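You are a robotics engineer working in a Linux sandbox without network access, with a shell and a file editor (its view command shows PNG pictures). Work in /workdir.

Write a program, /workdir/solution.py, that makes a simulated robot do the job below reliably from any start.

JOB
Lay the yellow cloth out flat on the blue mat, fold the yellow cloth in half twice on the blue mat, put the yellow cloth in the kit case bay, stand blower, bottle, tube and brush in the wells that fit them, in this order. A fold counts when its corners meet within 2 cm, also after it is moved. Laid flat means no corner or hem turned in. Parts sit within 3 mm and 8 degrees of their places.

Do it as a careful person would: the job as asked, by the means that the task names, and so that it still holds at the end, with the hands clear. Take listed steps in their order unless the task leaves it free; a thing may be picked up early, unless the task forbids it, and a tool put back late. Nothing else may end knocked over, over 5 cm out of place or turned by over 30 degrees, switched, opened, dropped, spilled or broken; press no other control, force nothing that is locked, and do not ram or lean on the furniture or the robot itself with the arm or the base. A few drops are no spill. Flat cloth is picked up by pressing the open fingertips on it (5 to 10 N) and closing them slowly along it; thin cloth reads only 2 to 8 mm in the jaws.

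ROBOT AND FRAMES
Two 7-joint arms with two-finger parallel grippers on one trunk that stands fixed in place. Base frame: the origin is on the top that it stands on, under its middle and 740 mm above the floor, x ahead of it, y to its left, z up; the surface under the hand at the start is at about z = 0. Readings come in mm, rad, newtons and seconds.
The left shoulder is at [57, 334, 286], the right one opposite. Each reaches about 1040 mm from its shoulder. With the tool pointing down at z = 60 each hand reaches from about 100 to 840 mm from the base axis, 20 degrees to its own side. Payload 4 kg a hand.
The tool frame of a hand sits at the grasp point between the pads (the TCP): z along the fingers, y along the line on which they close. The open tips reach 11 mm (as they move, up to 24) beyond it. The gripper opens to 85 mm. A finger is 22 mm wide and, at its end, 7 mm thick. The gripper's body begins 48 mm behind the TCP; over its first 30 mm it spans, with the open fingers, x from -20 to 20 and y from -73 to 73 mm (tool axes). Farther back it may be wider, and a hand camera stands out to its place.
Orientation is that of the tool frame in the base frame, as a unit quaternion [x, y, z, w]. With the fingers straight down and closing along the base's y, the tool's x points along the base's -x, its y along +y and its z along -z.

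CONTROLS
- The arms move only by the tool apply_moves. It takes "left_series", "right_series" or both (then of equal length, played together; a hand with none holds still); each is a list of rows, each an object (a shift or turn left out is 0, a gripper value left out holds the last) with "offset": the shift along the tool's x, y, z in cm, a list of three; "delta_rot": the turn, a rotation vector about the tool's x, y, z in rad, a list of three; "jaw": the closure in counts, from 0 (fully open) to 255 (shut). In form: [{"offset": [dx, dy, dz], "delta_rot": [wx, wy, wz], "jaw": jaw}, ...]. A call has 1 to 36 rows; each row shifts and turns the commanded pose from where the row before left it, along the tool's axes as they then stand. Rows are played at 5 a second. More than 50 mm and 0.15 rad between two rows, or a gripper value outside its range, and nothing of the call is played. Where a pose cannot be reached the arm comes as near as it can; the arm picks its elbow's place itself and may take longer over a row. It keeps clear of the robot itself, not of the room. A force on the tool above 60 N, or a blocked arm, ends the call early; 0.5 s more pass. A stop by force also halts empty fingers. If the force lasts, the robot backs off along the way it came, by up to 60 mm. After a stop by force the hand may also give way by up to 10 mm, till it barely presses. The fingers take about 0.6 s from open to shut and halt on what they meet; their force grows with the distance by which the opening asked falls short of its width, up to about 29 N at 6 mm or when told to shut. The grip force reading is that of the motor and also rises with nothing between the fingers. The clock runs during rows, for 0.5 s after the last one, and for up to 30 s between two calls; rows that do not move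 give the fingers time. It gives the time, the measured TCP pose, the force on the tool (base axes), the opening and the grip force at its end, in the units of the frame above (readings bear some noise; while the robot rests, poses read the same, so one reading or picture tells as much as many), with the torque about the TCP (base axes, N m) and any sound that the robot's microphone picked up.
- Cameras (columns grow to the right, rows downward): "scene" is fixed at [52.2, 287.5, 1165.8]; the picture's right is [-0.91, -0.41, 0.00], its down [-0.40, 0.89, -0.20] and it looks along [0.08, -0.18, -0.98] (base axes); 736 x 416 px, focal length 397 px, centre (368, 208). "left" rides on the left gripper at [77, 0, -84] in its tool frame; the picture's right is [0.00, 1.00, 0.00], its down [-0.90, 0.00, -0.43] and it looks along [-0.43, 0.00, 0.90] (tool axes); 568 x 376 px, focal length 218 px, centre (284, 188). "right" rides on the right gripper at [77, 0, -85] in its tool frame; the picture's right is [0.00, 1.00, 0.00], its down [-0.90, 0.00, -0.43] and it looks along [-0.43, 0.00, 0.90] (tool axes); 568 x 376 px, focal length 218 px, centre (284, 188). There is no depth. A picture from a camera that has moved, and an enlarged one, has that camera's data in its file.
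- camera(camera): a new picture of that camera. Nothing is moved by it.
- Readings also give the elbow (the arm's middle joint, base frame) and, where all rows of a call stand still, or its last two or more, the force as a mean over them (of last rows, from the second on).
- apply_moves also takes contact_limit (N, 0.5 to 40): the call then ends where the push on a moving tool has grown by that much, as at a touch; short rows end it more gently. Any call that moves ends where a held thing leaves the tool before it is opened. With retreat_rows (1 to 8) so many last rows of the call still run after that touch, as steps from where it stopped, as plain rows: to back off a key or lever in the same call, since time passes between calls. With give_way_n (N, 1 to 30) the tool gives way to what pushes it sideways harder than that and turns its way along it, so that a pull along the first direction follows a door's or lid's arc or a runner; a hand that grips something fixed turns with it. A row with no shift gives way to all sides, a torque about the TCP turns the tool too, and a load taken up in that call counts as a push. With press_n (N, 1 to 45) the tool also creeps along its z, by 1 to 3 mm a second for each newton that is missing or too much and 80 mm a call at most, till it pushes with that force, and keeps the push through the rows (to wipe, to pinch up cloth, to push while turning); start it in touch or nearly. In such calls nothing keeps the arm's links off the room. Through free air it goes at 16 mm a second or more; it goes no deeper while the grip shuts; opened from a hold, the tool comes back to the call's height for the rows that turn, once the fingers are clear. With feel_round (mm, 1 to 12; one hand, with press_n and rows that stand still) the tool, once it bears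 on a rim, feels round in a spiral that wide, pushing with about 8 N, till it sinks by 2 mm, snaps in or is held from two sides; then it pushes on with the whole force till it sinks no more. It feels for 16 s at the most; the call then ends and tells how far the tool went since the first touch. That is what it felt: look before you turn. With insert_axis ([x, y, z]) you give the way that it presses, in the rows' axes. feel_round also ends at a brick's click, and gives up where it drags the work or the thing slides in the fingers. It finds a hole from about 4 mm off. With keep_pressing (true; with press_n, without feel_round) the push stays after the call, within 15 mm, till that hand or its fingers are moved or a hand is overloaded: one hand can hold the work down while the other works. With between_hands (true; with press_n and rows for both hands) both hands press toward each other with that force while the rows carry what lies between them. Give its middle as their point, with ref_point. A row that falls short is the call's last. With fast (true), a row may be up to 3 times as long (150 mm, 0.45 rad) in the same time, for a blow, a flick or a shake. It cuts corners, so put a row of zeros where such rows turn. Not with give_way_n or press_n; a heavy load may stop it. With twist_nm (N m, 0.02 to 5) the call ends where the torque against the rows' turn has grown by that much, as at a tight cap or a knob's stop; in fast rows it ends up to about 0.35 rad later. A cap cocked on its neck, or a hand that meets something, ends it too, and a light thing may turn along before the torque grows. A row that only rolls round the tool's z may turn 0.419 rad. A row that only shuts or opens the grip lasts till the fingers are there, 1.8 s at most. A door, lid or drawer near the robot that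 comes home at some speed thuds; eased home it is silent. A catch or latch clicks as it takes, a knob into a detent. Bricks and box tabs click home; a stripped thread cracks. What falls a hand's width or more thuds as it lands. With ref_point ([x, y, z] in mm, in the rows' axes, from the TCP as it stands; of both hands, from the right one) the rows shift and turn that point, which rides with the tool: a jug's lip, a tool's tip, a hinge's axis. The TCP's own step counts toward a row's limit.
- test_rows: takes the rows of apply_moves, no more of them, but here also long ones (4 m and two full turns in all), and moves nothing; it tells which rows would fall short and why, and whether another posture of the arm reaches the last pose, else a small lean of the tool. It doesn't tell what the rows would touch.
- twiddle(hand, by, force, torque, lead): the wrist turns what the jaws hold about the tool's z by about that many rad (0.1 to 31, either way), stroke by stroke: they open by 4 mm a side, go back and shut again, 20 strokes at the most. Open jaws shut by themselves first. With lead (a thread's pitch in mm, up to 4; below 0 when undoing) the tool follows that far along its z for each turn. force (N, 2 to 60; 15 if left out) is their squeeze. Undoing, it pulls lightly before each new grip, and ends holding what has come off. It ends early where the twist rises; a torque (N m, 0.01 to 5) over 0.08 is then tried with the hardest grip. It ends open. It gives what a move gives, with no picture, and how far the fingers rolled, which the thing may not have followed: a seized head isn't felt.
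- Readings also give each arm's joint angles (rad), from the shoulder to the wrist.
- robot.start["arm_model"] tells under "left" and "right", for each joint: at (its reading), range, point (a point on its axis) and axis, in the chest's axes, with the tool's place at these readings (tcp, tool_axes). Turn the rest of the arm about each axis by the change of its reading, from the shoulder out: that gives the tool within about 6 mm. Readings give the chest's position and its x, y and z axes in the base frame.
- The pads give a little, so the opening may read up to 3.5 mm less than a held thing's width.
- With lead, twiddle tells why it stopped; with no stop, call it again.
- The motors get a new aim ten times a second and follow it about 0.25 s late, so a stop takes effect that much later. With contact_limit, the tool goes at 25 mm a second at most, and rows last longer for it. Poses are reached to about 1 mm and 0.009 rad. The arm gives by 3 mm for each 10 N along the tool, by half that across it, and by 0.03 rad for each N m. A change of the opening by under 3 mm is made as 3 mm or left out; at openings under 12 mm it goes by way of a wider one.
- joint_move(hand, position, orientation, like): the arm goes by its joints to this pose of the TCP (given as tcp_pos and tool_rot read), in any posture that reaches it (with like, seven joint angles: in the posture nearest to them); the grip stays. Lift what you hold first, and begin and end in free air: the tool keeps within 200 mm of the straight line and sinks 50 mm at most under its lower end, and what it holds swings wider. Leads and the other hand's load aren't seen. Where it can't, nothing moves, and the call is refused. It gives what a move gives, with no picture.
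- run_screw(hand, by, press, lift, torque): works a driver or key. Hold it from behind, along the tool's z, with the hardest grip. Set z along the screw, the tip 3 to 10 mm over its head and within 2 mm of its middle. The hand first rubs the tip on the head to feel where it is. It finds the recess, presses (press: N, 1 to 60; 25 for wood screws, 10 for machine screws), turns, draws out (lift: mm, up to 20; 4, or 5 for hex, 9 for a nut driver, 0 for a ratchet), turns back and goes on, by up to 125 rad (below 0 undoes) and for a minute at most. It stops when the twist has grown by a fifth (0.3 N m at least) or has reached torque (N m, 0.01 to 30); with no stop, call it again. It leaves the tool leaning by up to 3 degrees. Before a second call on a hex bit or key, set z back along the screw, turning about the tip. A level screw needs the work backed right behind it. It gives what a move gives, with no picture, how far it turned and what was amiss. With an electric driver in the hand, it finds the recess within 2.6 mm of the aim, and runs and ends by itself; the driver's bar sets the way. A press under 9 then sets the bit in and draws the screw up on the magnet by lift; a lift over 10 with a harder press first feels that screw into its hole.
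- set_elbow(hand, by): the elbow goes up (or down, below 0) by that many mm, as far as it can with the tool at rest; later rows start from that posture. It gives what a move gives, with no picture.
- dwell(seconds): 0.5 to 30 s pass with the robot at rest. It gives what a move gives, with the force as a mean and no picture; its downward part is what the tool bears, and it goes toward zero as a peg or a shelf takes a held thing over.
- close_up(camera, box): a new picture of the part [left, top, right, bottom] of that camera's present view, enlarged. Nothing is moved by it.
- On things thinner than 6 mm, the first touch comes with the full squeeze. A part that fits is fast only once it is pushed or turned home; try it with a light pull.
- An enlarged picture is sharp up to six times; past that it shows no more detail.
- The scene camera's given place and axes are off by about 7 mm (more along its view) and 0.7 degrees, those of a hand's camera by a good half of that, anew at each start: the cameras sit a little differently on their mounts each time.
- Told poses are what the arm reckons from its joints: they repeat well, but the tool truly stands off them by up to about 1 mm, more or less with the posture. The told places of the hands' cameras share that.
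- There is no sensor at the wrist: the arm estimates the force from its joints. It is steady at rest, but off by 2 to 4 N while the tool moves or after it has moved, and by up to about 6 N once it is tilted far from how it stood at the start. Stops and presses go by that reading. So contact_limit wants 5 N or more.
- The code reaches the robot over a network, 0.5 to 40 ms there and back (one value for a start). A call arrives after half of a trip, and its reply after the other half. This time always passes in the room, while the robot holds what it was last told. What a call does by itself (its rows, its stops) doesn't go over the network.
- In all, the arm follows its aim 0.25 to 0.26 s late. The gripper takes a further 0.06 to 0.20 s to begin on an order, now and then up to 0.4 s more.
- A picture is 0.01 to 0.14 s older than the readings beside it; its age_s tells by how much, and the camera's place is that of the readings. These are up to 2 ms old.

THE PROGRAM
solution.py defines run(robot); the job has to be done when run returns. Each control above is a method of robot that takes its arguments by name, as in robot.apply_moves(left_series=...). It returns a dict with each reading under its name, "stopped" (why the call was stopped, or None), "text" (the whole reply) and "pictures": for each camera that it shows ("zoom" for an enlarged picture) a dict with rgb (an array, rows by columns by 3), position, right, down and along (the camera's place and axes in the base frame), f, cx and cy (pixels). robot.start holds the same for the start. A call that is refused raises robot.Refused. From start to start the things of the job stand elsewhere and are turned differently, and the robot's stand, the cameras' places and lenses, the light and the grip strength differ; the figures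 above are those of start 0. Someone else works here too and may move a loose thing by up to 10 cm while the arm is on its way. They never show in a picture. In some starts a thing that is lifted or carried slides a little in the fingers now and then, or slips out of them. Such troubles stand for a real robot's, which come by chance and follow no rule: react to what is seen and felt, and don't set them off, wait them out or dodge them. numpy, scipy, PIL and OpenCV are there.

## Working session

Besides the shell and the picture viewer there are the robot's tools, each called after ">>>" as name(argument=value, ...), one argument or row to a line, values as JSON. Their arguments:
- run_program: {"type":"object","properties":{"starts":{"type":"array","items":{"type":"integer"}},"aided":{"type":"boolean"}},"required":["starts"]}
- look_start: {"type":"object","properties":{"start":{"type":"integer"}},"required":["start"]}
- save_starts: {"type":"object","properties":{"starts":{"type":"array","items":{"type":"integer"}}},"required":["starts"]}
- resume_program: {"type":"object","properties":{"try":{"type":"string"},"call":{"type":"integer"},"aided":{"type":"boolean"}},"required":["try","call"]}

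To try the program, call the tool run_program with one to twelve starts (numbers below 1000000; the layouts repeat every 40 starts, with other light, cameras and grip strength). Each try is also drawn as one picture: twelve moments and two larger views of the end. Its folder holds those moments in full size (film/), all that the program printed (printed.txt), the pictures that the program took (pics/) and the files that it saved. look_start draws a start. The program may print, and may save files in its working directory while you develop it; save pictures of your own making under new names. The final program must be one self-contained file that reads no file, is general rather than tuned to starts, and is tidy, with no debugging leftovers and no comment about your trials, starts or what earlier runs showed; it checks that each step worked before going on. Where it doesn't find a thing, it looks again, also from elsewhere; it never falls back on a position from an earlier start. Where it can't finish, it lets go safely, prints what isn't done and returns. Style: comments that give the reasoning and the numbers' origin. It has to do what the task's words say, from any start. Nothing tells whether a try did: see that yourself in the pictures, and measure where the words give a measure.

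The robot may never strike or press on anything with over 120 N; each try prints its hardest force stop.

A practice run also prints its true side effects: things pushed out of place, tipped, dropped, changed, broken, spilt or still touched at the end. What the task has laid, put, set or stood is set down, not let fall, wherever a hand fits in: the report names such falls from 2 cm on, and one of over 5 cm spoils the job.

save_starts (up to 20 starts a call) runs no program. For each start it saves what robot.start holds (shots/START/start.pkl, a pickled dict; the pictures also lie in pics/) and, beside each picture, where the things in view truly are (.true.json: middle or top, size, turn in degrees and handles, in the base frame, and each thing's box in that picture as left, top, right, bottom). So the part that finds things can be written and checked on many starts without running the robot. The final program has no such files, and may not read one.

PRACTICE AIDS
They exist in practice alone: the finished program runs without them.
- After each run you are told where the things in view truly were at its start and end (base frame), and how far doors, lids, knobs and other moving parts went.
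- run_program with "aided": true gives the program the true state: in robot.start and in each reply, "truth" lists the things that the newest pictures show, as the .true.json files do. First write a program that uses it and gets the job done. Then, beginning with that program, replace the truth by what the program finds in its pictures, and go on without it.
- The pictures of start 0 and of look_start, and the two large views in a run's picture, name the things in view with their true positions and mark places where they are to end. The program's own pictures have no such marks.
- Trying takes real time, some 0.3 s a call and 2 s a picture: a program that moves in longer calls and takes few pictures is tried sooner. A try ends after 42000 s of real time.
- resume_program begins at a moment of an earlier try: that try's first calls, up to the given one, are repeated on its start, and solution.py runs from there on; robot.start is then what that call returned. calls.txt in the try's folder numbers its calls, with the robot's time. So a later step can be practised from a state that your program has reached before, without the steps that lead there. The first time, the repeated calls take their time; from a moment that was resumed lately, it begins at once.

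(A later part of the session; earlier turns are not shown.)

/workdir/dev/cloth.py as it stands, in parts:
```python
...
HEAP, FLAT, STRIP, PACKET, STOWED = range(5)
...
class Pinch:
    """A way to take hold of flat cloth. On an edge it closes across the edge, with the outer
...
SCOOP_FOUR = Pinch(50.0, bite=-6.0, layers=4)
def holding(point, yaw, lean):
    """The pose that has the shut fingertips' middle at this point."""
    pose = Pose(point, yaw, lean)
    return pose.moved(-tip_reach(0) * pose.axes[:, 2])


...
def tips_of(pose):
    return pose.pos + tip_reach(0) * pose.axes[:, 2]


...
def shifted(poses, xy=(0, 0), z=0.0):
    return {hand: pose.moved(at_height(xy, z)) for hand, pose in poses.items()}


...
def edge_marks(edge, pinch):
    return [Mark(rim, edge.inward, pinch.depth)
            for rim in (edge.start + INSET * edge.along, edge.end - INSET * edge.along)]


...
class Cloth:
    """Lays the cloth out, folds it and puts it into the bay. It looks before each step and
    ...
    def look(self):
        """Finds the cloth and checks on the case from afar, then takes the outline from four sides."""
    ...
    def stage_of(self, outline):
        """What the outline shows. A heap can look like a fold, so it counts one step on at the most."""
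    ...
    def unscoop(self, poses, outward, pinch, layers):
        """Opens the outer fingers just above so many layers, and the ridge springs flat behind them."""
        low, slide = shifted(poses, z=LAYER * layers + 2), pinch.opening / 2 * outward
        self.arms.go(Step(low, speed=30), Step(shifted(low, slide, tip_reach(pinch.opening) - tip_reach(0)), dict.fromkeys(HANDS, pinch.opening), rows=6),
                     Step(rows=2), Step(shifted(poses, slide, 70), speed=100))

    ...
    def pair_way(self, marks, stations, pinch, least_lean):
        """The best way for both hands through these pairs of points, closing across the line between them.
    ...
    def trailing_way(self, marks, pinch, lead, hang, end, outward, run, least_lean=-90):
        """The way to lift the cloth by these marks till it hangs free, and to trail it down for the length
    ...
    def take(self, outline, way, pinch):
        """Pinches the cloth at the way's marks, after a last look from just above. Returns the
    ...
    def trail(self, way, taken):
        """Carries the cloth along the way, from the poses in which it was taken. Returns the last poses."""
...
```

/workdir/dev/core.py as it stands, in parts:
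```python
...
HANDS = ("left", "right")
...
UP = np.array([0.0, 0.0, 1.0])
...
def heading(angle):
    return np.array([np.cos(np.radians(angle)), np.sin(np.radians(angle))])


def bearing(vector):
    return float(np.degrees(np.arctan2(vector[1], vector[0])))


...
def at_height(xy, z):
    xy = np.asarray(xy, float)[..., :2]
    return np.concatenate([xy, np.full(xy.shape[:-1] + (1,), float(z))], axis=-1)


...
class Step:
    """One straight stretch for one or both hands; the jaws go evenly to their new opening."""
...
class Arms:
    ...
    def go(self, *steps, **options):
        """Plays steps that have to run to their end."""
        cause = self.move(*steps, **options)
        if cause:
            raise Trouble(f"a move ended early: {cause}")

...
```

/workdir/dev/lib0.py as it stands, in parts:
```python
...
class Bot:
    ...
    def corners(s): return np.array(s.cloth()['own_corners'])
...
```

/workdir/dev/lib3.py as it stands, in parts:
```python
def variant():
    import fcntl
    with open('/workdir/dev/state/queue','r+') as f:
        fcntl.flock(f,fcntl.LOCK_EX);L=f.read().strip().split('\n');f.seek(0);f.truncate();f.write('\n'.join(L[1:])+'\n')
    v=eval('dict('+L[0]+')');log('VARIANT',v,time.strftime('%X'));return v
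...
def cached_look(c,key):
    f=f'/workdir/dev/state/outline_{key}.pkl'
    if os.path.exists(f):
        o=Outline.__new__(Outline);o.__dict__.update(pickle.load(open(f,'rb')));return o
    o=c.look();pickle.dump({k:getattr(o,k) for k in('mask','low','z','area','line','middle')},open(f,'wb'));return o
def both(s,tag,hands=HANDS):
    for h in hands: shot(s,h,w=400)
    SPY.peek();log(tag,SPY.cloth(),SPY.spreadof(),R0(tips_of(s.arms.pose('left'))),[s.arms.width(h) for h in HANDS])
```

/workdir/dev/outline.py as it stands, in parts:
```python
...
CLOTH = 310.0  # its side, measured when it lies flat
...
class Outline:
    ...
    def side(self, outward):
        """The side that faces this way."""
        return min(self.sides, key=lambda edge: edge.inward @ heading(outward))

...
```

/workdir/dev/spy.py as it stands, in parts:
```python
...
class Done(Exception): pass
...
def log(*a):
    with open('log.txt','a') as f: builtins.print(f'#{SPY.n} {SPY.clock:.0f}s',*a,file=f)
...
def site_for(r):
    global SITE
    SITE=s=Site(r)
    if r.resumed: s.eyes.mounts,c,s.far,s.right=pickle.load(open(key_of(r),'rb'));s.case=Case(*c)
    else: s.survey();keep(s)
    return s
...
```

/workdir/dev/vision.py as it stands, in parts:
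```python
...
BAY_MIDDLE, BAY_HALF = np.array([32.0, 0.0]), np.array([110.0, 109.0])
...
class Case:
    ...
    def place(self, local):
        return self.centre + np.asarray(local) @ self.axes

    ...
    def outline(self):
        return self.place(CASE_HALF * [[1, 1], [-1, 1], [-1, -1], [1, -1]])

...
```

```bash
cd /workdir; ./sv 200 30
```

```text
#4 413s VARIANT {w: 38} 03:41:14
#7 420s way 30 [(270, -5), (-270, -5), (270, -5), (-270, -5)]
#8 420s shift [0,0] 0.99
#9 420s shift [0,3] 0.99
#12 432s scoop [3.5, 3.5]
#13 432s pinched [[478,-3,6],[205,-15,3],[203,-11,1],[478,-7,12]] top 27 open 0.45 MISS1 7 [477,-22,7] [3.5, 3.5]
#15 437s hang [[498,21,295],[493,42,23],[467,44,23],[498,18,301]] top 316 open 0.05 MISS1 26 [497,3,296] [3.5, 3.5]
#19 441s half [[302,21,120],[502,16,1],[447,26,7],[302,18,126]] top 142 open 0.29 MISS1 56 [301,3,122] [3.5, 3.5]
#21 441s lower [495,-111] [505,14] 8.5
#23 444s landed [[466,31,8],[522,9,5],[451,27,1],[466,28,14]] top 37 open 0.23 MISS1 60 MISS2 73 [465,13,10] [3.5, 3.5]
#27 447s end [[487,30,3],[535,15,5],[458,21,1],[488,28,1]] top 37 open 0.24 MISS1 50 MISS2 77 [489,10,71] [45.4, 46.4]
#39 459s sides [[150,142],[159,155]] 12.0 126 0.238 False
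#39 459s STAGE 0
#42 466s way 30 [(270, -5), (-270, -5), (270, -5), (-270, -5)]
#43 466s shift [0,-1] 0.97
#44 466s shift [-1,2] 0.98
#47 478s scoop [1.6, 2.6]
#48 478s scooped [[478,31,2],[492,13,19],[450,20,1],[490,29,2]] top 37 open 0.21 MISS1 41 MISS2 46 [492,3,7] [1.6, 2.6]
#50 484s hanging [1.6, 2.6] 
#55 490s stowed [[377,134,1],[428,331,10],[397,237,5],[311,144,12]] top 63 open 0.32  [436,312,75] [50.6, 49.6]
```

View /workdir/pics/a.png

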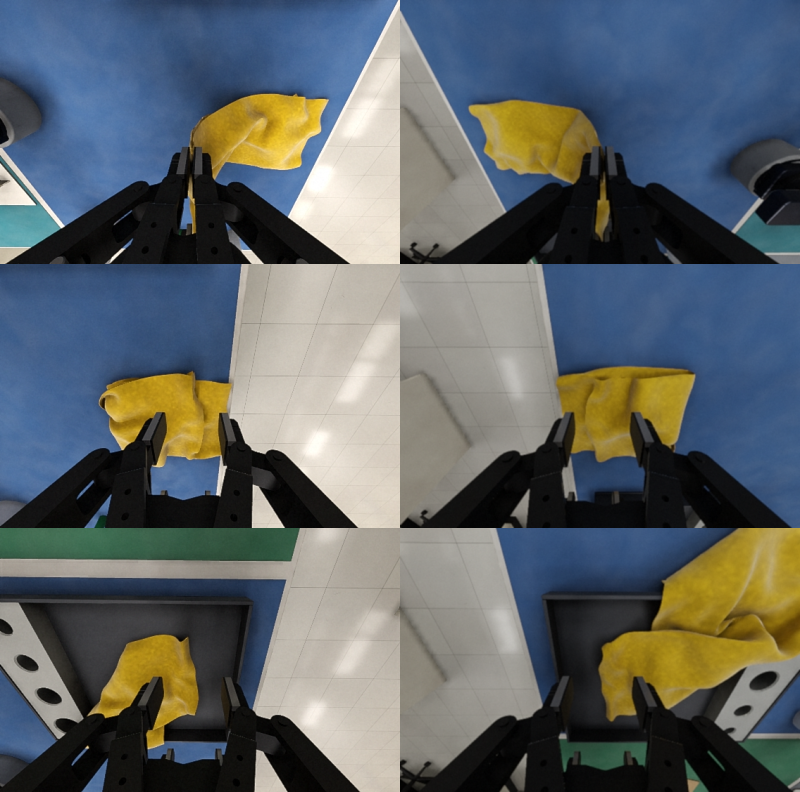

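```bash
cd /workdir
cat > dev/e22.py <<'E'
def flip(c,o,V):
    s,a=c.site,c.arms
    pinch=Pinch(V.get('w',42),bite=-6,layers=2);depth=pinch.depth
    edge,goal=o.side(180),o.side(0);marks=edge_marks(edge,pinch);pts=np.array([m.point for m in marks]);out=-goal.inward
    span=np.linalg.norm(pts[0]-pts[1])-1;mid=goal.middle+(depth+V.get('short',5))*goal.inward
    end=at_height(np.array([mid+k*span/2*goal.along for k in(1,-1)]),0)
    st=[pts+(1-np.cos(t))/2*(end-pts)+V.get('h',85)*np.sin(t)*UP for t in np.radians([0,20,45,70,90,110,135,155,172,180])]
    way=c.pair_way(marks,st,pinch,-90)
    poses,widths=c.take(o,way,pinch);both(s,'pinched',())
    if min(widths.values())<2.4: both(s,'fail');raise Done()
    lean=V.get('lean',0);path=[{h:holding(tips_of(p),p.yaw,p.lean+lean*min(1,max(0,(i-3)/4))*out) for h,p in q.items()} for i,q in enumerate(way.poses[1:])]
    E=path[-1];z=4.5
    a.go(*(Step(p,speed=90) for p in path[:-1]),Step(shifted(E,z=z+2),speed=40),Step(rows=2));both(s,'landed')
    w=44
    a.go(Step(shifted(E,(w/2-4)*out,z-2),dict.fromkeys(HANDS,w),rows=5),Step(rows=3));both(s,'open')
    a.go(Step(shifted(E,(w/2+depth+12)*out,z-2),speed=35),Step(shifted(E,(w/2+depth+12)*out,70)),Step(rows=2));both(s,'swept')
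def stow2(c,outline):
    s=c.site;case,edge,depth=s.case,outline.side(0),SCOOP_FOUR.depth
    way=c.trailing_way(edge_marks(edge,SCOOP_FOUR),SCOOP_FOUR,bearing(-edge.inward),CLOTH/2-depth+12,case.place(BAY_MIDDLE+[CLOTH/4-depth,0]),case.turn,135)
    poses,widths=c.take(outline,way,SCOOP_FOUR);both(s,'scooped',())
    end=c.trail(way,poses);c.unscoop(end,heading(case.turn),SCOOP_FOUR,4);both(s,'stowed')
@guarded
def run(r):
    V=variant();s=site_for(r);c=Cloth(s);o=cached_look(c,'strip11');flip(c,o,V)
    if cdist(SPY.corners(),SPY.corners()).max()<25:
        c.stage=STRIP;o=c.look();log('STAGE',c.stage_of(o));stow2(c,o)
E
printf 'w=42\n' > dev/state/queue; ./mk core vision survey outline hang cloth parts spy lib3 e22
```

```text
(no output)
```

>>> resume_program(
  try="020_start11",
  call=294,
  aided=true,
)

```text
start 11: the program ran to its end; ended at 434 s after 16 calls; force stops 0; side effects: oc cloth is still touched; picture: runs/036_start11/film.png
truly, at the start (base frame, mm): yellow cloth middle [256.0, -31.0, 16.0], its own corners [[302.0, -169.0, 1.0], [236.0, -82.0, 2.0], [288.0, 77.0, 1.0], [283.0, -52.0, 34.0]], 25% lying open; blue mat top [235.0, -40.0, 0.0], turned 90.0 degrees; kit case bay top [377.0, 260.0, 4.0], turned 90.0 degrees; air blower middle [179.0, -324.0, 58.0], turned -146.0 degrees; lens fluid bottle middle [153.0, -167.0, 40.0], turned 176.0 degrees; swab tube middle [273.0, -245.0, 40.0], turned -76.0 degrees; lens brush middle [294.0, -288.0, 37.0], turned 58.0 degrees; kit case middle [345.0, 260.0, 14.0], turned 90.0 degrees
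truly, at the end (base frame, mm): yellow cloth middle [360.0, -79.0, 4.0], its own corners [[517.0, -11.0, 1.0], [234.0, -10.0, 18.0], [234.0, -7.0, 31.0], [513.0, -10.0, 1.0]], 47% lying open; blue mat top [235.0, -40.0, 0.0], turned 90.0 degrees; kit case bay top [377.0, 260.0, 4.0], turned 90.0 degrees; air blower middle [176.0, -381.0, 58.0], turned -146.0 degrees; lens fluid bottle middle [399.0, -365.0, 40.0], turned -93.0 degrees; swab tube middle [256.0, -364.0, 40.0], turned -46.0 degrees; lens brush middle [335.0, -378.0, 37.0], turned 58.0 degrees; kit case middle [345.0, 260.0, 14.0], turned 90.0 degrees; leaflet middle [-181.0, -40.0, 133.0], turned -90.0 degrees
stop 434s stages  troubles 0
```

```bash
cd /workdir; ./sv 200 30
```

```text
#4 413s VARIANT {w: 42} 03:56:41
#7 420s way 50 [(272, -15), (-268, 5), (270, -15), (-270, 5)]
#8 420s shift [1,1] 0.99
#9 420s shift [-1,3] 0.98
#12 434s scoop [1.9, 2.6]
#13 434s pinched [[517,-11,1],[234,-9,18],[234,-7,31],[513,-10,1]] top 33 open 0.47 MISS1 13 [234,-19,9] [1.9, 2.6]
#16 434s fail [[517,-11,1],[234,-9,18],[234,-7,31],[513,-10,1]] top 33 open 0.47 MISS1 13 [234,-19,9] [1.9, 2.6]
```

View /workdir/pics/a.png

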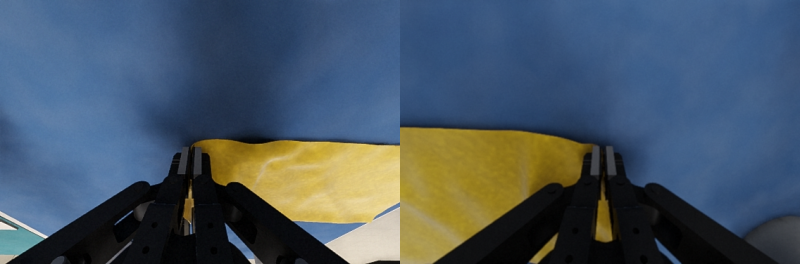

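```bash
cd /workdir; ls; ls dev; wc -l dev/*.py; cat mk; cat dev/state/queue
```

```text
__pycache__
dev
lg
ll
mk
mont.py
pics
pl
runs
shots
solution.py
start0
summ.py
sv
cloth.py
cloth_old.py
cloth_v2.py
cloth_v3.py
core.py
e1.py
e10.py
e11.py
e12.py
e13.py
e14.py
e15.py
e16.py
e17.py
e18.py
e19.py
e2.py
e20.py
e21.py
e22.py
e3.py
e4.py
e5.py
e6.py
e7.py
e8.py
e9.py
ed.py
fake.py
hang.py
lib0.py
lib1.py
lib2.py
lib3.py
m009.pkl
mounts.pkl
off.py
outline.py
parts.py
probe.py
spy.py
state
survey.py
t1.py
t10.py
t11.py
t12.py
t13.py
t14.py
t15.py
t16.py
t17.py
t2.py
t3.py
t4.py
t5.py
t6.py
t7.py
t8.py
t9.py
vision.py
   541 dev/cloth.py
   224 dev/cloth_old.py
   406 dev/cloth_v2.py
   499 dev/cloth_v3.py
   319 dev/core.py
    20 dev/e1.py
    12 dev/e10.py
     8 dev/e11.py
    29 dev/e12.py
    23 dev/e13.py
    61 dev/e14.py
     8 dev/e15.py
     8 dev/e16.py
     8 dev/e17.py
    15 dev/e18.py
    17 dev/e19.py
    27 dev/e2.py
    33 dev/e20.py
    22 dev/e21.py
    26 dev/e22.py
    29 dev/e3.py
    40 dev/e4.py
    38 dev/e5.py
    11 dev/e6.py
    20 dev/e7.py
    25 dev/e8.py
    12 dev/e9.py
     8 dev/ed.py
    25 dev/fake.py
    80 dev/hang.py
    87 dev/lib0.py
    64 dev/lib1.py
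    40 dev/lib2.py
    26 dev/lib3.py
    32 dev/off.py
   199 dev/outline.py
   408 dev/parts.py
    17 dev/probe.py
    90 dev/spy.py
   135 dev/survey.py
    13 dev/t1.py
    20 dev/t10.py
    27 dev/t11.py
    17 dev/t12.py
    25 dev/t13.py
    44 dev/t14.py
    13 dev/t15.py
     4 dev/t16.py
    16 dev/t17.py
    19 dev/t2.py
     9 dev/t3.py
    22 dev/t4.py
    27 dev/t5.py
    17 dev/t6.py
     8 dev/t7.py
    15 dev/t8.py
    14 dev/t9.py
   444 dev/vision.py
  4446 total
#!/bin/bash
cd /workdir/dev; for f in "$@"; do cat $f.py; echo; echo; done > ../solution.py; python3 -m py_compile ../solution.py
```

```bash
cd /workdir; cat dev/cloth.py
```

```text
# ---------------------------------------------------------------- handling the cloth

PRESS = 0.8       # the arm gives 3 mm for 10 N: this and the cloth's 1.7 mm press with about 8 N
INSET = 16.0      # of a pinch from the corner: half a finger and a margin
SLACK = 3.0       # left between two grips, since taut cloth would be pulled out of one
SHOWING = 9.0     # of the lower layer's hem after the first fold: room for a fingertip's corner
DOUBLE = 2.55     # a ridge of one layer reads 1.6 to 2.4 in the jaws, one of two layers 2.6 to 3.8
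LAYER, TIP_THICK = 0.67, 7.0
EMPTY = 0.25      # shut jaws read 0.0, and 0.7 more for each layer between them
NEAR = 125.0      # the least x for hanging cloth, which then clears the mast's foot
HANG = np.array([350.0, 40.0, 470.0])  # the cloth's diagonal (424) then hangs clear of the case
HANG_YAWS = 135.0 + np.arange(-150, 151, 30)
WATCH = tilted([350, -220, 215], -90, 75)
ASIDE = tilted([430, -330, 250], -90, 45)
LEANS = sorted(itertools.product((0, 5, -5, 10, -10, 15, -15, 20, -20, 28, 35), repeat=2), key=np.linalg.norm)
HEAP, FLAT, STRIP, PACKET, STOWED = range(5)


@dataclass(frozen=True)
class Pinch:
    """A way to take hold of flat cloth. On an edge it closes across the edge, with the outer
    fingertip that far on the cloth (bite) and the inner one at rest."""
    opening: float
    bite: float = None
    layers: int = 1

    @property
    def depth(self):
        return self.bite + self.opening


HEM = Pinch(28.0, bite=3.0)  # narrower ones often push up no ridge
MIDDLE = Pinch(36.0)
# Friction takes only the layer that is touched. So on folded cloth the outer finger starts
# on the mat and scoops: it pushes all the hems before it, which buckles them up together.
SCOOP_TWO = Pinch(46.0, bite=-6.0, layers=2)
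SCOOP_FOUR = Pinch(50.0, bite=-6.0, layers=4)


def holding(point, yaw, lean):
    """The pose that has the shut fingertips' middle at this point."""
    pose = Pose(point, yaw, lean)
    return pose.moved(-tip_reach(0) * pose.axes[:, 2])


def tips_at(point, yaw, tilt):
    """The pose with the shut fingertips' middle above this point, and their lowest edge at its height."""
    return holding(point + HALF_FINGER * abs(np.sin(np.radians(tilt))) * UP, yaw, tilt * heading(yaw))


def tips_of(pose):
    return pose.pos + tip_reach(0) * pose.axes[:, 2]


def eased(hand, pose):
    """The pose, leant about its fingertips as little as it takes to be in reach."""
    away = unit((pose.wrist - SHOULDER[hand])[:2])
    options = (holding(tips_of(pose), pose.yaw, pose.lean + way * more * away) for more in range(0, 41, 4) for way in (1, -1))
    return next((option for option in options if in_reach(hand, option)), pose)


def scooping(pose, inward, opening, rise):
    """The upright pose, opened outward and rolled about its inner pad's lower edge till the outer fingertip's
    back edge is that much lower. That back edge comes to the height at which the shut fingertips were."""
    roll = np.arcsin(min(rise / (opening + TIP_THICK), 0.2))
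    edge = tips_of(pose) + (opening + TIP_THICK) * np.sin(roll) * UP
    rolled = Pose(edge + opening / 2 * at_height(-np.cos(roll) * inward, -np.sin(roll)), pose.yaw, pose.lean - np.degrees(roll) * inward)
    return rolled.moved(-tip_reach(opening) * rolled.axes[:, 2])


def shifted(poses, xy=(0, 0), z=0.0):
    return {hand: pose.moved(at_height(xy, z)) for hand, pose in poses.items()}


def span_of(poses):
    return tips_of(poses["left"]) - tips_of(poses["right"])


def spaced(poses, by):
    """Both hands' poses, this much further apart."""
    return {hand: pose.moved(SIDE[hand] * by / 2 * unit(span_of(poses))) for hand, pose in poses.items()}


@dataclass(frozen=True, eq=False)
class Mark:
    """Where a hand is to hold the cloth: this deep inside a point of the rim."""
    rim: np.ndarray
    inward: np.ndarray
    depth: float

    @property
    def point(self):
        return at_height(self.rim + self.depth * self.inward, 0)


def edge_marks(edge, pinch):
    return [Mark(rim, edge.inward, pinch.depth)
            for rim in (edge.start + INSET * edge.along, edge.end - INSET * edge.along)]


@dataclass(frozen=True)
class Way:
    """Both hands' poses from a pinch to its release, and the mark that each one takes."""
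    cost: float
    poses: list
    marks: dict


class Cloth:
    """Lays the cloth out, folds it and puts it into the bay. It looks before each step and
    goes on from the state that it sees, so a step that failed is made good."""

    def __init__(self, site):
        self.site, self.arms = site, site.arms
        self.stage, self.spreads = HEAP, 0
        self.random = np.random.default_rng(1)

    @property
    def middle(self):
        """Where the flat cloth is to lie: 18 inside the mat's far edge and 45 from the case."""
        return np.array([self.site.far - 18, self.site.case.outline()[:, 1].min() - 45]) - CLOTH / 2

    def in_bay(self, xy, margin=0.0):
        return bool(np.all(np.abs(self.site.case.local(xy) - BAY_MIDDLE) < BAY_HALF - margin))

    def floor(self, xy):
        return CASE_FLOOR if self.in_bay(xy) else 0.0

    def look(self):
        """Finds the cloth and checks on the case from afar, then takes the outline from four sides."""
        site = self.site
        site.travel({**site.lookout(self.middle[1], (380, 380)), "left": site.over_case()})
        whole = [site.eyes.look(hand) for hand in HANDS]
        site.follow_case(whole[0])
        rough = Outline(whole, (10, site.right), (site.far + 40, site.case.centre[1] + 140))
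        low, high = rough.line.min(axis=0) - 30, rough.line.max(axis=0) + 30
        box, views = box_round((low + high) / 2, (high - low) / 2, 0, 20), []
        for reaches in ((380, 480), (480, 380)):
            site.travel(site.lookout(np.clip(rough.middle[1], -150, 220), reaches))
            views += [site.eyes.look(hand, box) for hand in HANDS]
        outline = Outline(views, low, high, self.floor(rough.middle) + 1)
        if DEBUG: dump(outline, self)
        return outline

    def stage_of(self, outline):
        """What the outline shows. A heap can look like a fold, so it counts one step on at the most."""
        lengths = np.array(sorted(outline.side_pairs, key=sum))
        stray = max(outline.stray(edge) for edge in outline.sides)
        inside = outline.line[:, 0].max() < self.site.far + 4

        def sized(short, long):
            return all(low < length < high for pair, (low, high) in zip(lengths, (short, long)) for length in pair)

        # A fold whose corners miss by some mm leaves the cloth wider than its half by half of that.
        whole, half = (CLOTH - 16, CLOTH + 14), (CLOTH / 2 - 14, CLOTH / 2 + 11)
        packet = sized(half, half) and stray < 14
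        stages = {STOWED: packet and self.in_bay(outline.line, -2), PACKET: packet and not self.in_bay(outline.middle),
                  STRIP: sized(half, whole) and stray < 11,
                  FLAT: sized(whole, whole) and stray < 10.5 and outline.least_reach > CLOTH - 23
                  and outline.area > 0.965 * CLOTH ** 2}
        log('sides', R0(lengths), round(stray, 1), round(outline.least_reach), round(outline.area / CLOTH ** 2, 3), inside)
        return max((stage for stage, seen in stages.items() if seen and inside and stage <= self.stage + 1), default=HEAP)

    # ------------------------------------------------------------ pinching

    def has_room(self, hand, pose, opening, margin=8.0):
        return in_reach(hand, pose) and self.site.clearance(hand_balls(pose, opening)) > margin

    @staticmethod
    def pressed(poses, opening, slide):
        """Where the hands press on the mat with open fingers if, on shutting, they are to slide to these poses."""
        return shifted(poses, -np.asarray(slide), tip_reach(opening) - tip_reach(0) - PRESS)

    def pinch(self, poses, opening, slide=(0, 0)):
        """Presses the fingertips on the cloth, shuts them and lifts them just off it. Returns the jaws' openings."""
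        start = self.pressed(poses, opening, slide)
        self.arms.go(Step(shifted(start, z=13), speed=120), Step(start, speed=30), Step(rows=1),
                     Step(shifted(poses, z=-PRESS), dict.fromkeys(poses, 0), rows=7), Step(rows=2),
                     Step(shifted(poses, z=6), speed=30), Step(rows=1))
        log('pinch', [self.arms.width(h) for h in poses])
        return {hand: self.arms.width(hand) for hand in poses}

    def scoop(self, poses, marks, pinch):
        """Scoops up an edge, with one hand after the other: a fingertip that leant would let the lowest
        layer slip under it, so each stands upright while the other one leans away. Returns the openings."""
        waiting = {hand: scooping(pose, marks[hand].inward, pinch.opening, 0).raised(70) for hand, pose in poses.items()}
        for hand in HANDS:
            idle, inward = OTHER[hand], marks[hand].inward
            aside = holding(tips_of(waiting[idle]), poses[idle].yaw, poses[idle].lean - poses[hand].lean)
            upright = holding(at_height(tips_of(poses[hand]), -PRESS), poses[hand].yaw, (0, 0))
            # The inner finger first pins the layers, so that they buckle between the fingers.
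            # Then it is eased off them, so that the outer one can't lift off the mat.
            openings = np.linspace(pinch.opening, 0, 12)
            rises = LAYER * pinch.layers + np.interp(openings, (0, pinch.opening - 12, pinch.opening), (1.5, 0.8, -0.1))
            way = [scooping(upright, inward, opening, rise) for opening, rise in zip(openings, rises)]
            waiting[hand] = poses[hand].raised(6)
            self.arms.go(Step({idle: aside}), Step({hand: way[0].raised(13)}, speed=120), Step({hand: way[0]}, speed=30), Step(rows=2),
                         *(Step({hand: pose}, {hand: opening}) for pose, opening in zip(way[1:], openings[1:])),
                         Step(rows=2), Step({hand: upright.raised(7)}, speed=30))
        self.arms.go(Step(waiting), Step(rows=1))
        log('scoop', [self.arms.width(h) for h in poses])
        return {hand: self.arms.width(hand) for hand in poses}

    def unscoop(self, poses, outward, pinch, layers):
        """Opens the outer fingers just above so many layers, and the ridge springs flat behind them."""
        low, slide = shifted(poses, z=LAYER * layers + 2), pinch.opening / 2 * outward
        self.arms.go(Step(low, speed=30), Step(shifted(low, slide, tip_reach(pinch.opening) - tip_reach(0)), dict.fromkeys(HANDS, pinch.opening), rows=6),
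                     Step(rows=2), Step(shifted(poses, slide, 70), speed=100))

    def unpinch(self, poses, opening, slide=(0, 0)):
        """Undoes a pinch: the fingertips press on the cloth and draw its ridge flat as they open."""
        end = self.pressed(poses, opening + 3, slide)
        self.arms.go(Step(shifted(poses, z=-PRESS), speed=30), Step(end, dict.fromkeys(poses, opening + 3), rows=7),
                     Step(rows=1), Step(shifted(end, z=9), speed=30), Step(shifted(end, z=70)))

    def pair_way(self, marks, stations, pinch, least_lean):
        """The best way for both hands through these pairs of points, closing across the line between them.
        They lean along it as little as it takes to have reach and room. None if no way does."""
        ways = []
        for first, *cameras in itertools.product((0, 1), (0, 180), (0, 180)):
            ends = {"left": first, "right": 1 - first}
            turns = np.unwrap([bearing(pair[first] - pair[1 - first]) for pair in stations], period=360)
            if np.abs(wrap(turns - 90)).max() > 112:  # the arms would cross
                continue
            yaws, apart = {}, {}
            for hand, camera in zip(HANDS, cameras):
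                halfway = Pose(stations[len(turns) // 2][ends[hand]], turns.mean() + camera)
                yaws[hand] = turns - turns.mean() + unwound(hand, halfway).yaw
                apart[hand] = SIDE[hand] * (-1 if camera else 1)

            def poses_at(index, leans):
                return {hand: tips_at(stations[index][ends[hand]], yaws[hand][index], apart[hand] * lean)
                        for hand, lean in zip(HANDS, leans)}

            def fits(poses):
                return (all(self.has_room(hand, pose, pinch.opening + 4) for hand, pose in poses.items())
                        and hands_gap(poses, pinch.opening + 4) > 4 and arms_gap(poses) > 10)

            slide = self.slide_of(pinch, marks[0])
            take = next((leans for leans in LEANS if min(leans) >= least_lean and fits(poses_at(0, leans))
                         and fits(shifted(poses_at(0, leans), -slide))), None)
            lay = take and next((leans for leans in LEANS if fits(poses_at(-1, leans))), None)
            for start, end in ((take, take), (take, lay)) if lay else ():
                poses = [poses_at(index, leans) for index, leans in enumerate(np.linspace(start, end, len(stations)))]
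                if all(fits(pair) for pair in poses):
                    turning = sum(abs(yaws[hand][0] - self.arms.aim[hand].yaw) for hand in HANDS) / 40
                    ways.append(Way(np.abs([start, end]).sum() + np.ptp(turns) / 6 + turning, poses,
                                    {hand: marks[end] for hand, end in ends.items()}))
                    break
        return min(ways, key=lambda way: way.cost, default=None)

    @staticmethod
    def slide_of(pinch, mark):
        """How far the hands slide while they shut. On an edge the inner fingers stay put, so the cloth isn't dragged."""
        return np.zeros(2) if pinch.bite is None else pinch.opening / 2 * mark.inward

    def trailing_way(self, marks, pinch, lead, hang, end, outward, run, least_lean=-90):
        """The way to lift the cloth by these marks till it hangs free, and to trail it down for the length
        of run till the hands are at either side of end. What faced the bearing lead then faces outward."""
        points, back, swing = np.array([mark.point for mark in marks]), -heading(outward), wrap(outward - lead)
        start, end = points.mean(axis=0), at_height(end, self.floor(end))

        def station(middle, share):
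            return middle + turned(points - start, share * swing)

        # The hands rise over the cloth's middle, so that it isn't dragged.
        up = at_height(start[:2] + 0.45 * hang * np.mean([mark.inward for mark in marks], axis=0), hang + CASE_TOP)
        up[0] = max(up[0], NEAR)
        top = end + at_height(run * back, hang + CASE_TOP - end[2])
        stations = [points, station(start + [0.1, 0.1, 0.3] * (up - start), 0)]
        stations += [station(up + share * (top - up), share) for share in np.linspace(0, 1, int(abs(swing) / 25) + 3)]
        stations += [station(end + at_height(far * back, z), 1)
                     for far, z in ((run, hang), (run - 0.3 * hang, 0.76 * hang), (30, 25), (8, 8), (0, 0))]
        return self.pair_way(marks, stations, pinch, least_lean)

    def take(self, outline, way, pinch):
< truncated lines 277-310 >
...elf.arms.go(Step(shifted(poses, z=z), speed=40), Step(shifted(poses, 9 * ahead, z), dict.fromkeys(HANDS, 18), rows=3),
                     Step(rows=1), Step(shifted(poses, 28 * ahead, z + 7), speed=40), Step(shifted(poses, 30 * ahead, 80)))

    # ------------------------------------------------------------ laying it flat

    def spread(self, outline):
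        """Trails the cloth out by the neatest hem, or by a long part of one. Returns whether it did.
        A corner that tucked under tends to do so again, so chance has a growing share in the choice."""
        edges = outline.hems + [(edge, 60 + (CLOTH - edge.length) / 3) for edge in outline.hem_parts
                                if 120 < edge.length < CLOTH - 25]
        plans, depth = [], HEM.bite + HEM.opening
        for number, (edge, flaws) in enumerate(sorted(edges, key=lambda pair: pair[1])[:5]):
            marks, lead = edge_marks(edge, HEM), bearing(-edge.inward)
            for outward in (0, 180):
                if abs(wrap(outward - lead)) < 125 and max(mark.rim[0] for mark in marks) < self.site.far + 3:
                    end = self.middle + (CLOTH / 2 - depth + outward / 30) * heading(outward)
                    run = min(end[0] - NEAR, 370) if outward == 0 else 325
                    way = self.trailing_way(marks, HEM, lead, np.hypot(CLOTH, CLOTH - edge.length) - depth + 5, end, outward, run)
                    if way:
                        plans.append((flaws + way.cost / 4 + self.random.uniform(0, 8 * self.spreads), number, way, outward))
        tried = []
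        for _, number, way, outward in sorted(plans, key=lambda plan: plan[0]):
            if number not in tried and len(tried) < 3:
                tried.append(number)
                log('spread', round(np.linalg.norm(span_of(way.poses[0])) + 2 * INSET), 'faces', round(bearing(-way.marks['left'].inward)), 'to', outward)
                poses, widths = self.take(outline, way, HEM) or (None, None)
                if poses and all(EMPTY < width < DOUBLE + 0.2 for width in widths.values()):
                    self.unpinch(self.trail(way, poses), HEM.opening, -(HEM.opening / 2 + 1.5) * heading(outward))
                    return True
                if poses:
                    self.unpinch(poses, HEM.opening, self.slide_of(HEM, way.marks["left"]))
        return False

    def corner_pinch(self, corner):
        """The left hand's pose and opening for pinching up a corner of the outline; None if it has no room."""
        edge = max(corner.before, corner.after, key=lambda edge: edge.length)
        if edge.length > 35 and corner.angle > 60:
            closing, opening = edge.inward, 30.0
            inset = min(INSET + self.random.uniform(0, 40), edge.length - 15)
            point = corner.tip + inset * (edge.along if edge is corner.after else -edge.along) + (HEM.bite + opening / 2) * closing
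        else:
            closing, opening = left_of(corner.inward), 40.0
            point = corner.tip + (corner.gap + 20) * corner.inward
        options = [unwound("left", tips_at(at_height(point, self.floor(point)), bearing(closing) + side, tilt))
                   for tilt in (0, 12, -12, 24, 36) for side in (90, -90)]
        options = [pose for pose in options if point[0] < self.site.far - 15
                   and self.has_room("left", pose, opening + 4) and in_reach("left", pose.raised(150))]
        pose = min(options, key=lambda pose: np.linalg.norm(pose.lean) + 0.05 * abs(pose.yaw - 100), default=None)
        return pose and (pose, opening)

    def take_corner(self, outline):
        """Lifts the cloth by the bend of its outline that looks most like one of its corners. Chance
        has a share in the choice, lest the same heap come about again and again."""
        def looks(corner):
            return (min(corner.before.length, corner.after.length, 50) - abs(corner.angle - 78) - 3 * corner.gap
                    + self.random.uniform(0, 20))

        pinches = filter(None, map(self.corner_pinch, sorted(outline.corners, key=looks, reverse=True)))
        for pose, opening in itertools.islice(pinches, 3):
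            log('corner', R0(pose.pos), opening, R0(pose.lean), R0(np.sort(np.linalg.norm(SPY.corners()[:, :2] - pose.pos[:2], axis=1))) if SPY.truth else '')
            self.site.unwind(20)
            self.site.travel({"left": pose.raised(70), "right": ASIDE}, opening)
            if self.pinch({"left": pose}, opening)["left"] > EMPTY:
                self.arms.go(Step({"left": pose.raised(150)}, speed=120))
                return
            self.unpinch({"left": pose}, opening)
        raise Trouble("no corner of the cloth could be pinched up")

    def scan(self):
        """Hangs the cloth from the left hand and turns it before the right one's camera."""
        yaws = HANG_YAWS if self.arms.aim["left"].yaw < HANG_YAWS.mean() else HANG_YAWS[::-1]
        self.arms.go(Step({"left": tips_at(HANG, yaws[0], 0), "right": WATCH}, {"right": JAW_MAX}, speed=150), Step(rows=8))
        if self.arms.winding("right") > 15:
            self.arms.unwind("right")
        views = {}
        for yaw in yaws:
            self.arms.go(Step({"left": tips_at(HANG, yaw, 0)}, rows=5), Step(rows=3))
            views[yaw] = self.site.eyes.look("right", box_round(HANG, 100, HANG[2] - 430, HANG[2] - 130))
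        if DEBUG: dump_scan(HANG, views)
        return Drape(HANG, views)

    def snatch(self, tip):
        """Turns this tip of the hanging cloth toward the right hand, which takes it. Returns the spot, or None."""
        yaw = HANG_YAWS.mean() + np.clip(wrap(-62 - tip.facing - HANG_YAWS.mean()), -150, 150)
        facing = np.clip(wrap(tip.facing + yaw), -70, -45)
        spot = HANG + turned(tip.point - 16 * unit(tip.point), yaw) - at_height(18 * heading(facing), 0)
        pose = tilted(spot, facing, 70)
        ready, there = (pose.moved(-back * pose.axes[:, 2]) for back in (100, tip_reach(0)))
        if not (in_reach("right", ready) and self.has_room("right", there, 56)):
            log('no reach', R0(spot), round(facing))
            return None
        turn_rows = int(abs(yaw - self.arms.aim["left"].yaw) / 6) + 1
        self.arms.go(Step({"left": tips_at(HANG, yaw, 0), "right": ready}, {"right": 56}, rows=turn_rows), Step(rows=10))
        self.arms.go(Step({"right": there}, speed=80), Step(jaws={"right": 0}, rows=4), Step(rows=1))
        log('snatch', round(tip.distance), round(tip.seen, 1), round(np.linalg.norm(tip.point[:2])), R0(spot), round(facing), self.arms.width("right"))
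        if self.arms.width("right") > EMPTY:
            return spot
        self.arms.go(Step(jaws={"right": 56}, rows=2), Step({"right": ready}))
        return None

    def lay_from_air(self, spot):
        """Swings the line between the two grips level, and trails the cloth onto the mat toward the
        robot. The grips stay crumpled, but the hem that hung lowest comes to lie free and straight."""
        span = np.linalg.norm(spot - HANG) - 4
        far, y = self.site.far, self.middle[1] - 10
        yaws = {"left": 90 if self.arms.aim["left"].yaw < 180 else 255, "right": -90}
        way = [{hand: eased(hand, holding([far + dx, y + SIDE[hand] * span / 2, z], yaws[hand], (0, 0))) for hand in HANDS}
               for dx, z in ((30, 335), (-35, 270), (-165, 140), (-285, 25), (-315, 10))]
        now, first, swing = dict(self.arms.aim), unit(HANG - spot), []
        for share in np.linspace(0, 1, 7)[1:]:
            line = span * unit((1 - share) * first + share * np.array([0, 1, 0]))
            upper = HANG + [share, share, share ** 2] * ([far + 30, y + span / 2, 335] - HANG)
            poses = {hand: now[hand].toward(way[0][hand], share) for hand in HANDS}
            swing.append({hand: holding(point, pose.yaw, pose.lean)
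                          for (hand, pose), point in zip(poses.items(), (upper, upper - line))})
        self.arms.go(*(Step(poses, speed=150) for poses in swing), Step(rows=5))
        log('level', round(span), [self.arms.width(h) for h in HANDS])
        if DEBUG: SPY.peek()
        self.arms.go(*(Step(poses, speed=140) for poses in way[1:]),
                     Step(shifted(way[-1], z=6), dict.fromkeys(HANDS, 36), rows=3), Step(rows=2),
                     Step(shifted(way[-1], z=90), speed=150))

    def flatten(self, outline):
        """Held at both ends of a hem, the cloth falls open. A heap shows no hem, so it is first hung
        from one corner, which brings the next ones out along its lower rim."""
        if self.spreads < (8 if outline.area > 0.8 * CLOTH ** 2 else 3):
            done = self.spread(outline)
            self.spreads += 1
            if done or outline.area > 0.9 * CLOTH ** 2 and self.spreads < 4:
                return
        self.spreads = 0
        self.take_corner(outline)
        tips = sorted((tip for tip in self.scan().tips if 200 < tip.distance < 345), key=lambda tip: -tip.promise)
        log('tips', R0([(t.distance, t.promise) for t in tips[:4]]))
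        for tip in tips[:3]:
            spot = self.snatch(tip)
            if spot is not None:
                self.lay_from_air(spot)
                return
        raise Trouble("no second corner of the hanging cloth could be taken")

    # ------------------------------------------------------------ folding and stowing

    def crease_way(self, outline, across, outward, longer, least_lean):
        """The way to lift the cloth by the middles of the side that faces across and of the opposite one,
        and to trail it toward outward. The half that comes to lie below is made longer by so much."""
        sides, ways = [outline.side(across), outline.side(across + 180)], []
        for lead in bearing(sides[0].middle - sides[1].middle) + np.array([90, -90]):
            # A leaning fingertip's low corner is then 1.5 inside the rim.
            marks = [Mark(side.middle - longer / 2 * heading(lead), side.inward, HALF_FINGER + 1.5 if least_lean > 0 else INSET)
                     for side in sides]
            if abs(wrap(outward - lead)) < 125:
                ways.append(self.trailing_way(marks, MIDDLE, lead, CLOTH / 2 + 8, self.middle + 110 * heading(outward),
                                              outward, 240, least_lean))
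        return min(filter(None, ways), key=lambda way: way.cost, default=None)

    def fold_once(self, outline):
        """Lifted along its middle, the cloth hangs with its halves face to face, and is trailed down so.
        The corners are never touched, so they stay flat. The crease is best laid along x, which puts
        the hands side by side for the next fold."""
        ways = [(self.crease_way(outline, across, outward, SHOWING, -90), outward) for across in (0, 90) for outward in (90, -90, 0)]
        for way, outward in sorted((plan for plan in ways if plan[0]), key=lambda plan: plan[0].cost + 40 * (plan[1] == 0))[:3]:
            log('fold 1', round(bearing(span_of(way.poses[0]))), 'to', outward)
            poses, widths = self.take(outline, way, MIDDLE) or (None, None)
            if poses and min(widths.values()) > EMPTY:
                self.let_fall_over(self.trail(way, poses), outward, 2)
                return
            if poses:
                self.unpinch(poses, MIDDLE.opening)
                raise Trouble("the cloth wasn't pinched up for its first fold")
        self.spread(outline)

    def fold_again(self, outline):
        """The same across the strip. Friction takes only the layer that is touched, so the fingertips
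        lean, and their low corners stand on the lower hem, which carries the upper one up with it."""
        way = self.crease_way(outline, bearing(max(outline.sides, key=lambda side: side.length).inward), 0, 0, 10)
        log('fold 2')
        poses, widths = way and self.take(outline, way, MIDDLE) or (None, None)
        if poses is None:
            self.stage = HEAP
            self.flatten(outline)
        elif min(widths.values()) > DOUBLE:
            self.let_fall_over(self.trail(way, poses), 0, 4)
        else:  # an upper layer taken alone is drawn back, so that more of the lower one shows
            poses = {hand: pose.moved(at_height(5 * (widths[hand] < DOUBLE) * way.marks[hand].inward, 0)) for hand, pose in poses.items()}
            self.arms.go(Step(shifted(poses, z=6), speed=30))
            self.unpinch(poses, MIDDLE.opening)
            raise Trouble("not both layers were pinched up for the second fold")

    def stow(self, outline):
        """Carries the packet by its last crease, round which all four layers hang, and trails it into the bay."""
        case, edge, depth = self.site.case, outline.side(0), SCOOP.bite + SCOOP.opening
        way = self.trailing_way(edge_marks(edge, SCOOP), SCOOP, bearing(-edge.inward), CLOTH / 2 - depth + 12,
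                                case.place(BAY_MIDDLE + [CLOTH / 4 - depth, 0]), case.turn, 135)
        log('stow')
        poses, widths = way and self.take(outline, way, SCOOP) or (None, None)
        if poses is None:
            raise Trouble("no way into the bay was found for the cloth")
        if min(widths.values()) < EMPTY:
            self.let_fall_over(poses, bearing(-edge.inward), 4)
            raise Trouble("the folded cloth wasn't scooped up")
        self.let_fall_over(self.trail(way, poses), case.turn, 4)

    def recover(self):
        """After a step that failed: lowers what is still held onto the mat, and frees the hands."""
        arms = self.arms
        holders = [hand for hand in HANDS if arms.jaw[hand] < 5 and arms.width(hand) > EMPTY]
        if holders:
            hand, idle = holders[0], OTHER[holders[0]]
            arms.move(Step(jaws={idle: 40}, rows=3), Step({idle: arms.aim[idle].raised(50)}, speed=100))
            arms.move(Step({idle: tilted([430, 400 * SIDE[idle], 330], 90 * SIDE[idle], 30)}))
            # It is first lifted clear of the table's edge, over which it would pull itself down.
            yaw, (x, y) = SIDE[hand] * np.clip(SIDE[hand] * arms.aim[hand].yaw, 45, 240), self.middle
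            for point in ((x + 40, y, HANG[2]), (x + 110, y, 400), (x - 110, y, 25)):
                arms.move(Step({hand: eased(hand, holding(point, yaw, (0, 0)))}, speed=130))
        self.site.withdraw()

    def finish(self):
        steps = {HEAP: self.flatten, FLAT: self.fold_once, STRIP: self.fold_again, PACKET: self.stow}
        for _ in range(ROUNDS):
            try:
                outline = self.look()
                self.stage = self.stage_of(outline)
                log('STAGE', self.stage, SPY.cloth(), SPY.spreadof())
                if DEBUG: SPY.stages.append(self.stage); SPY.check_stop(self)
                if self.stage == STOWED:
                    return
                steps[self.stage](outline)
            except Trouble as trouble:
                print("Trying again:", trouble)
                self.recover()
        raise Trouble("the cloth didn't come to lie as it should")
```

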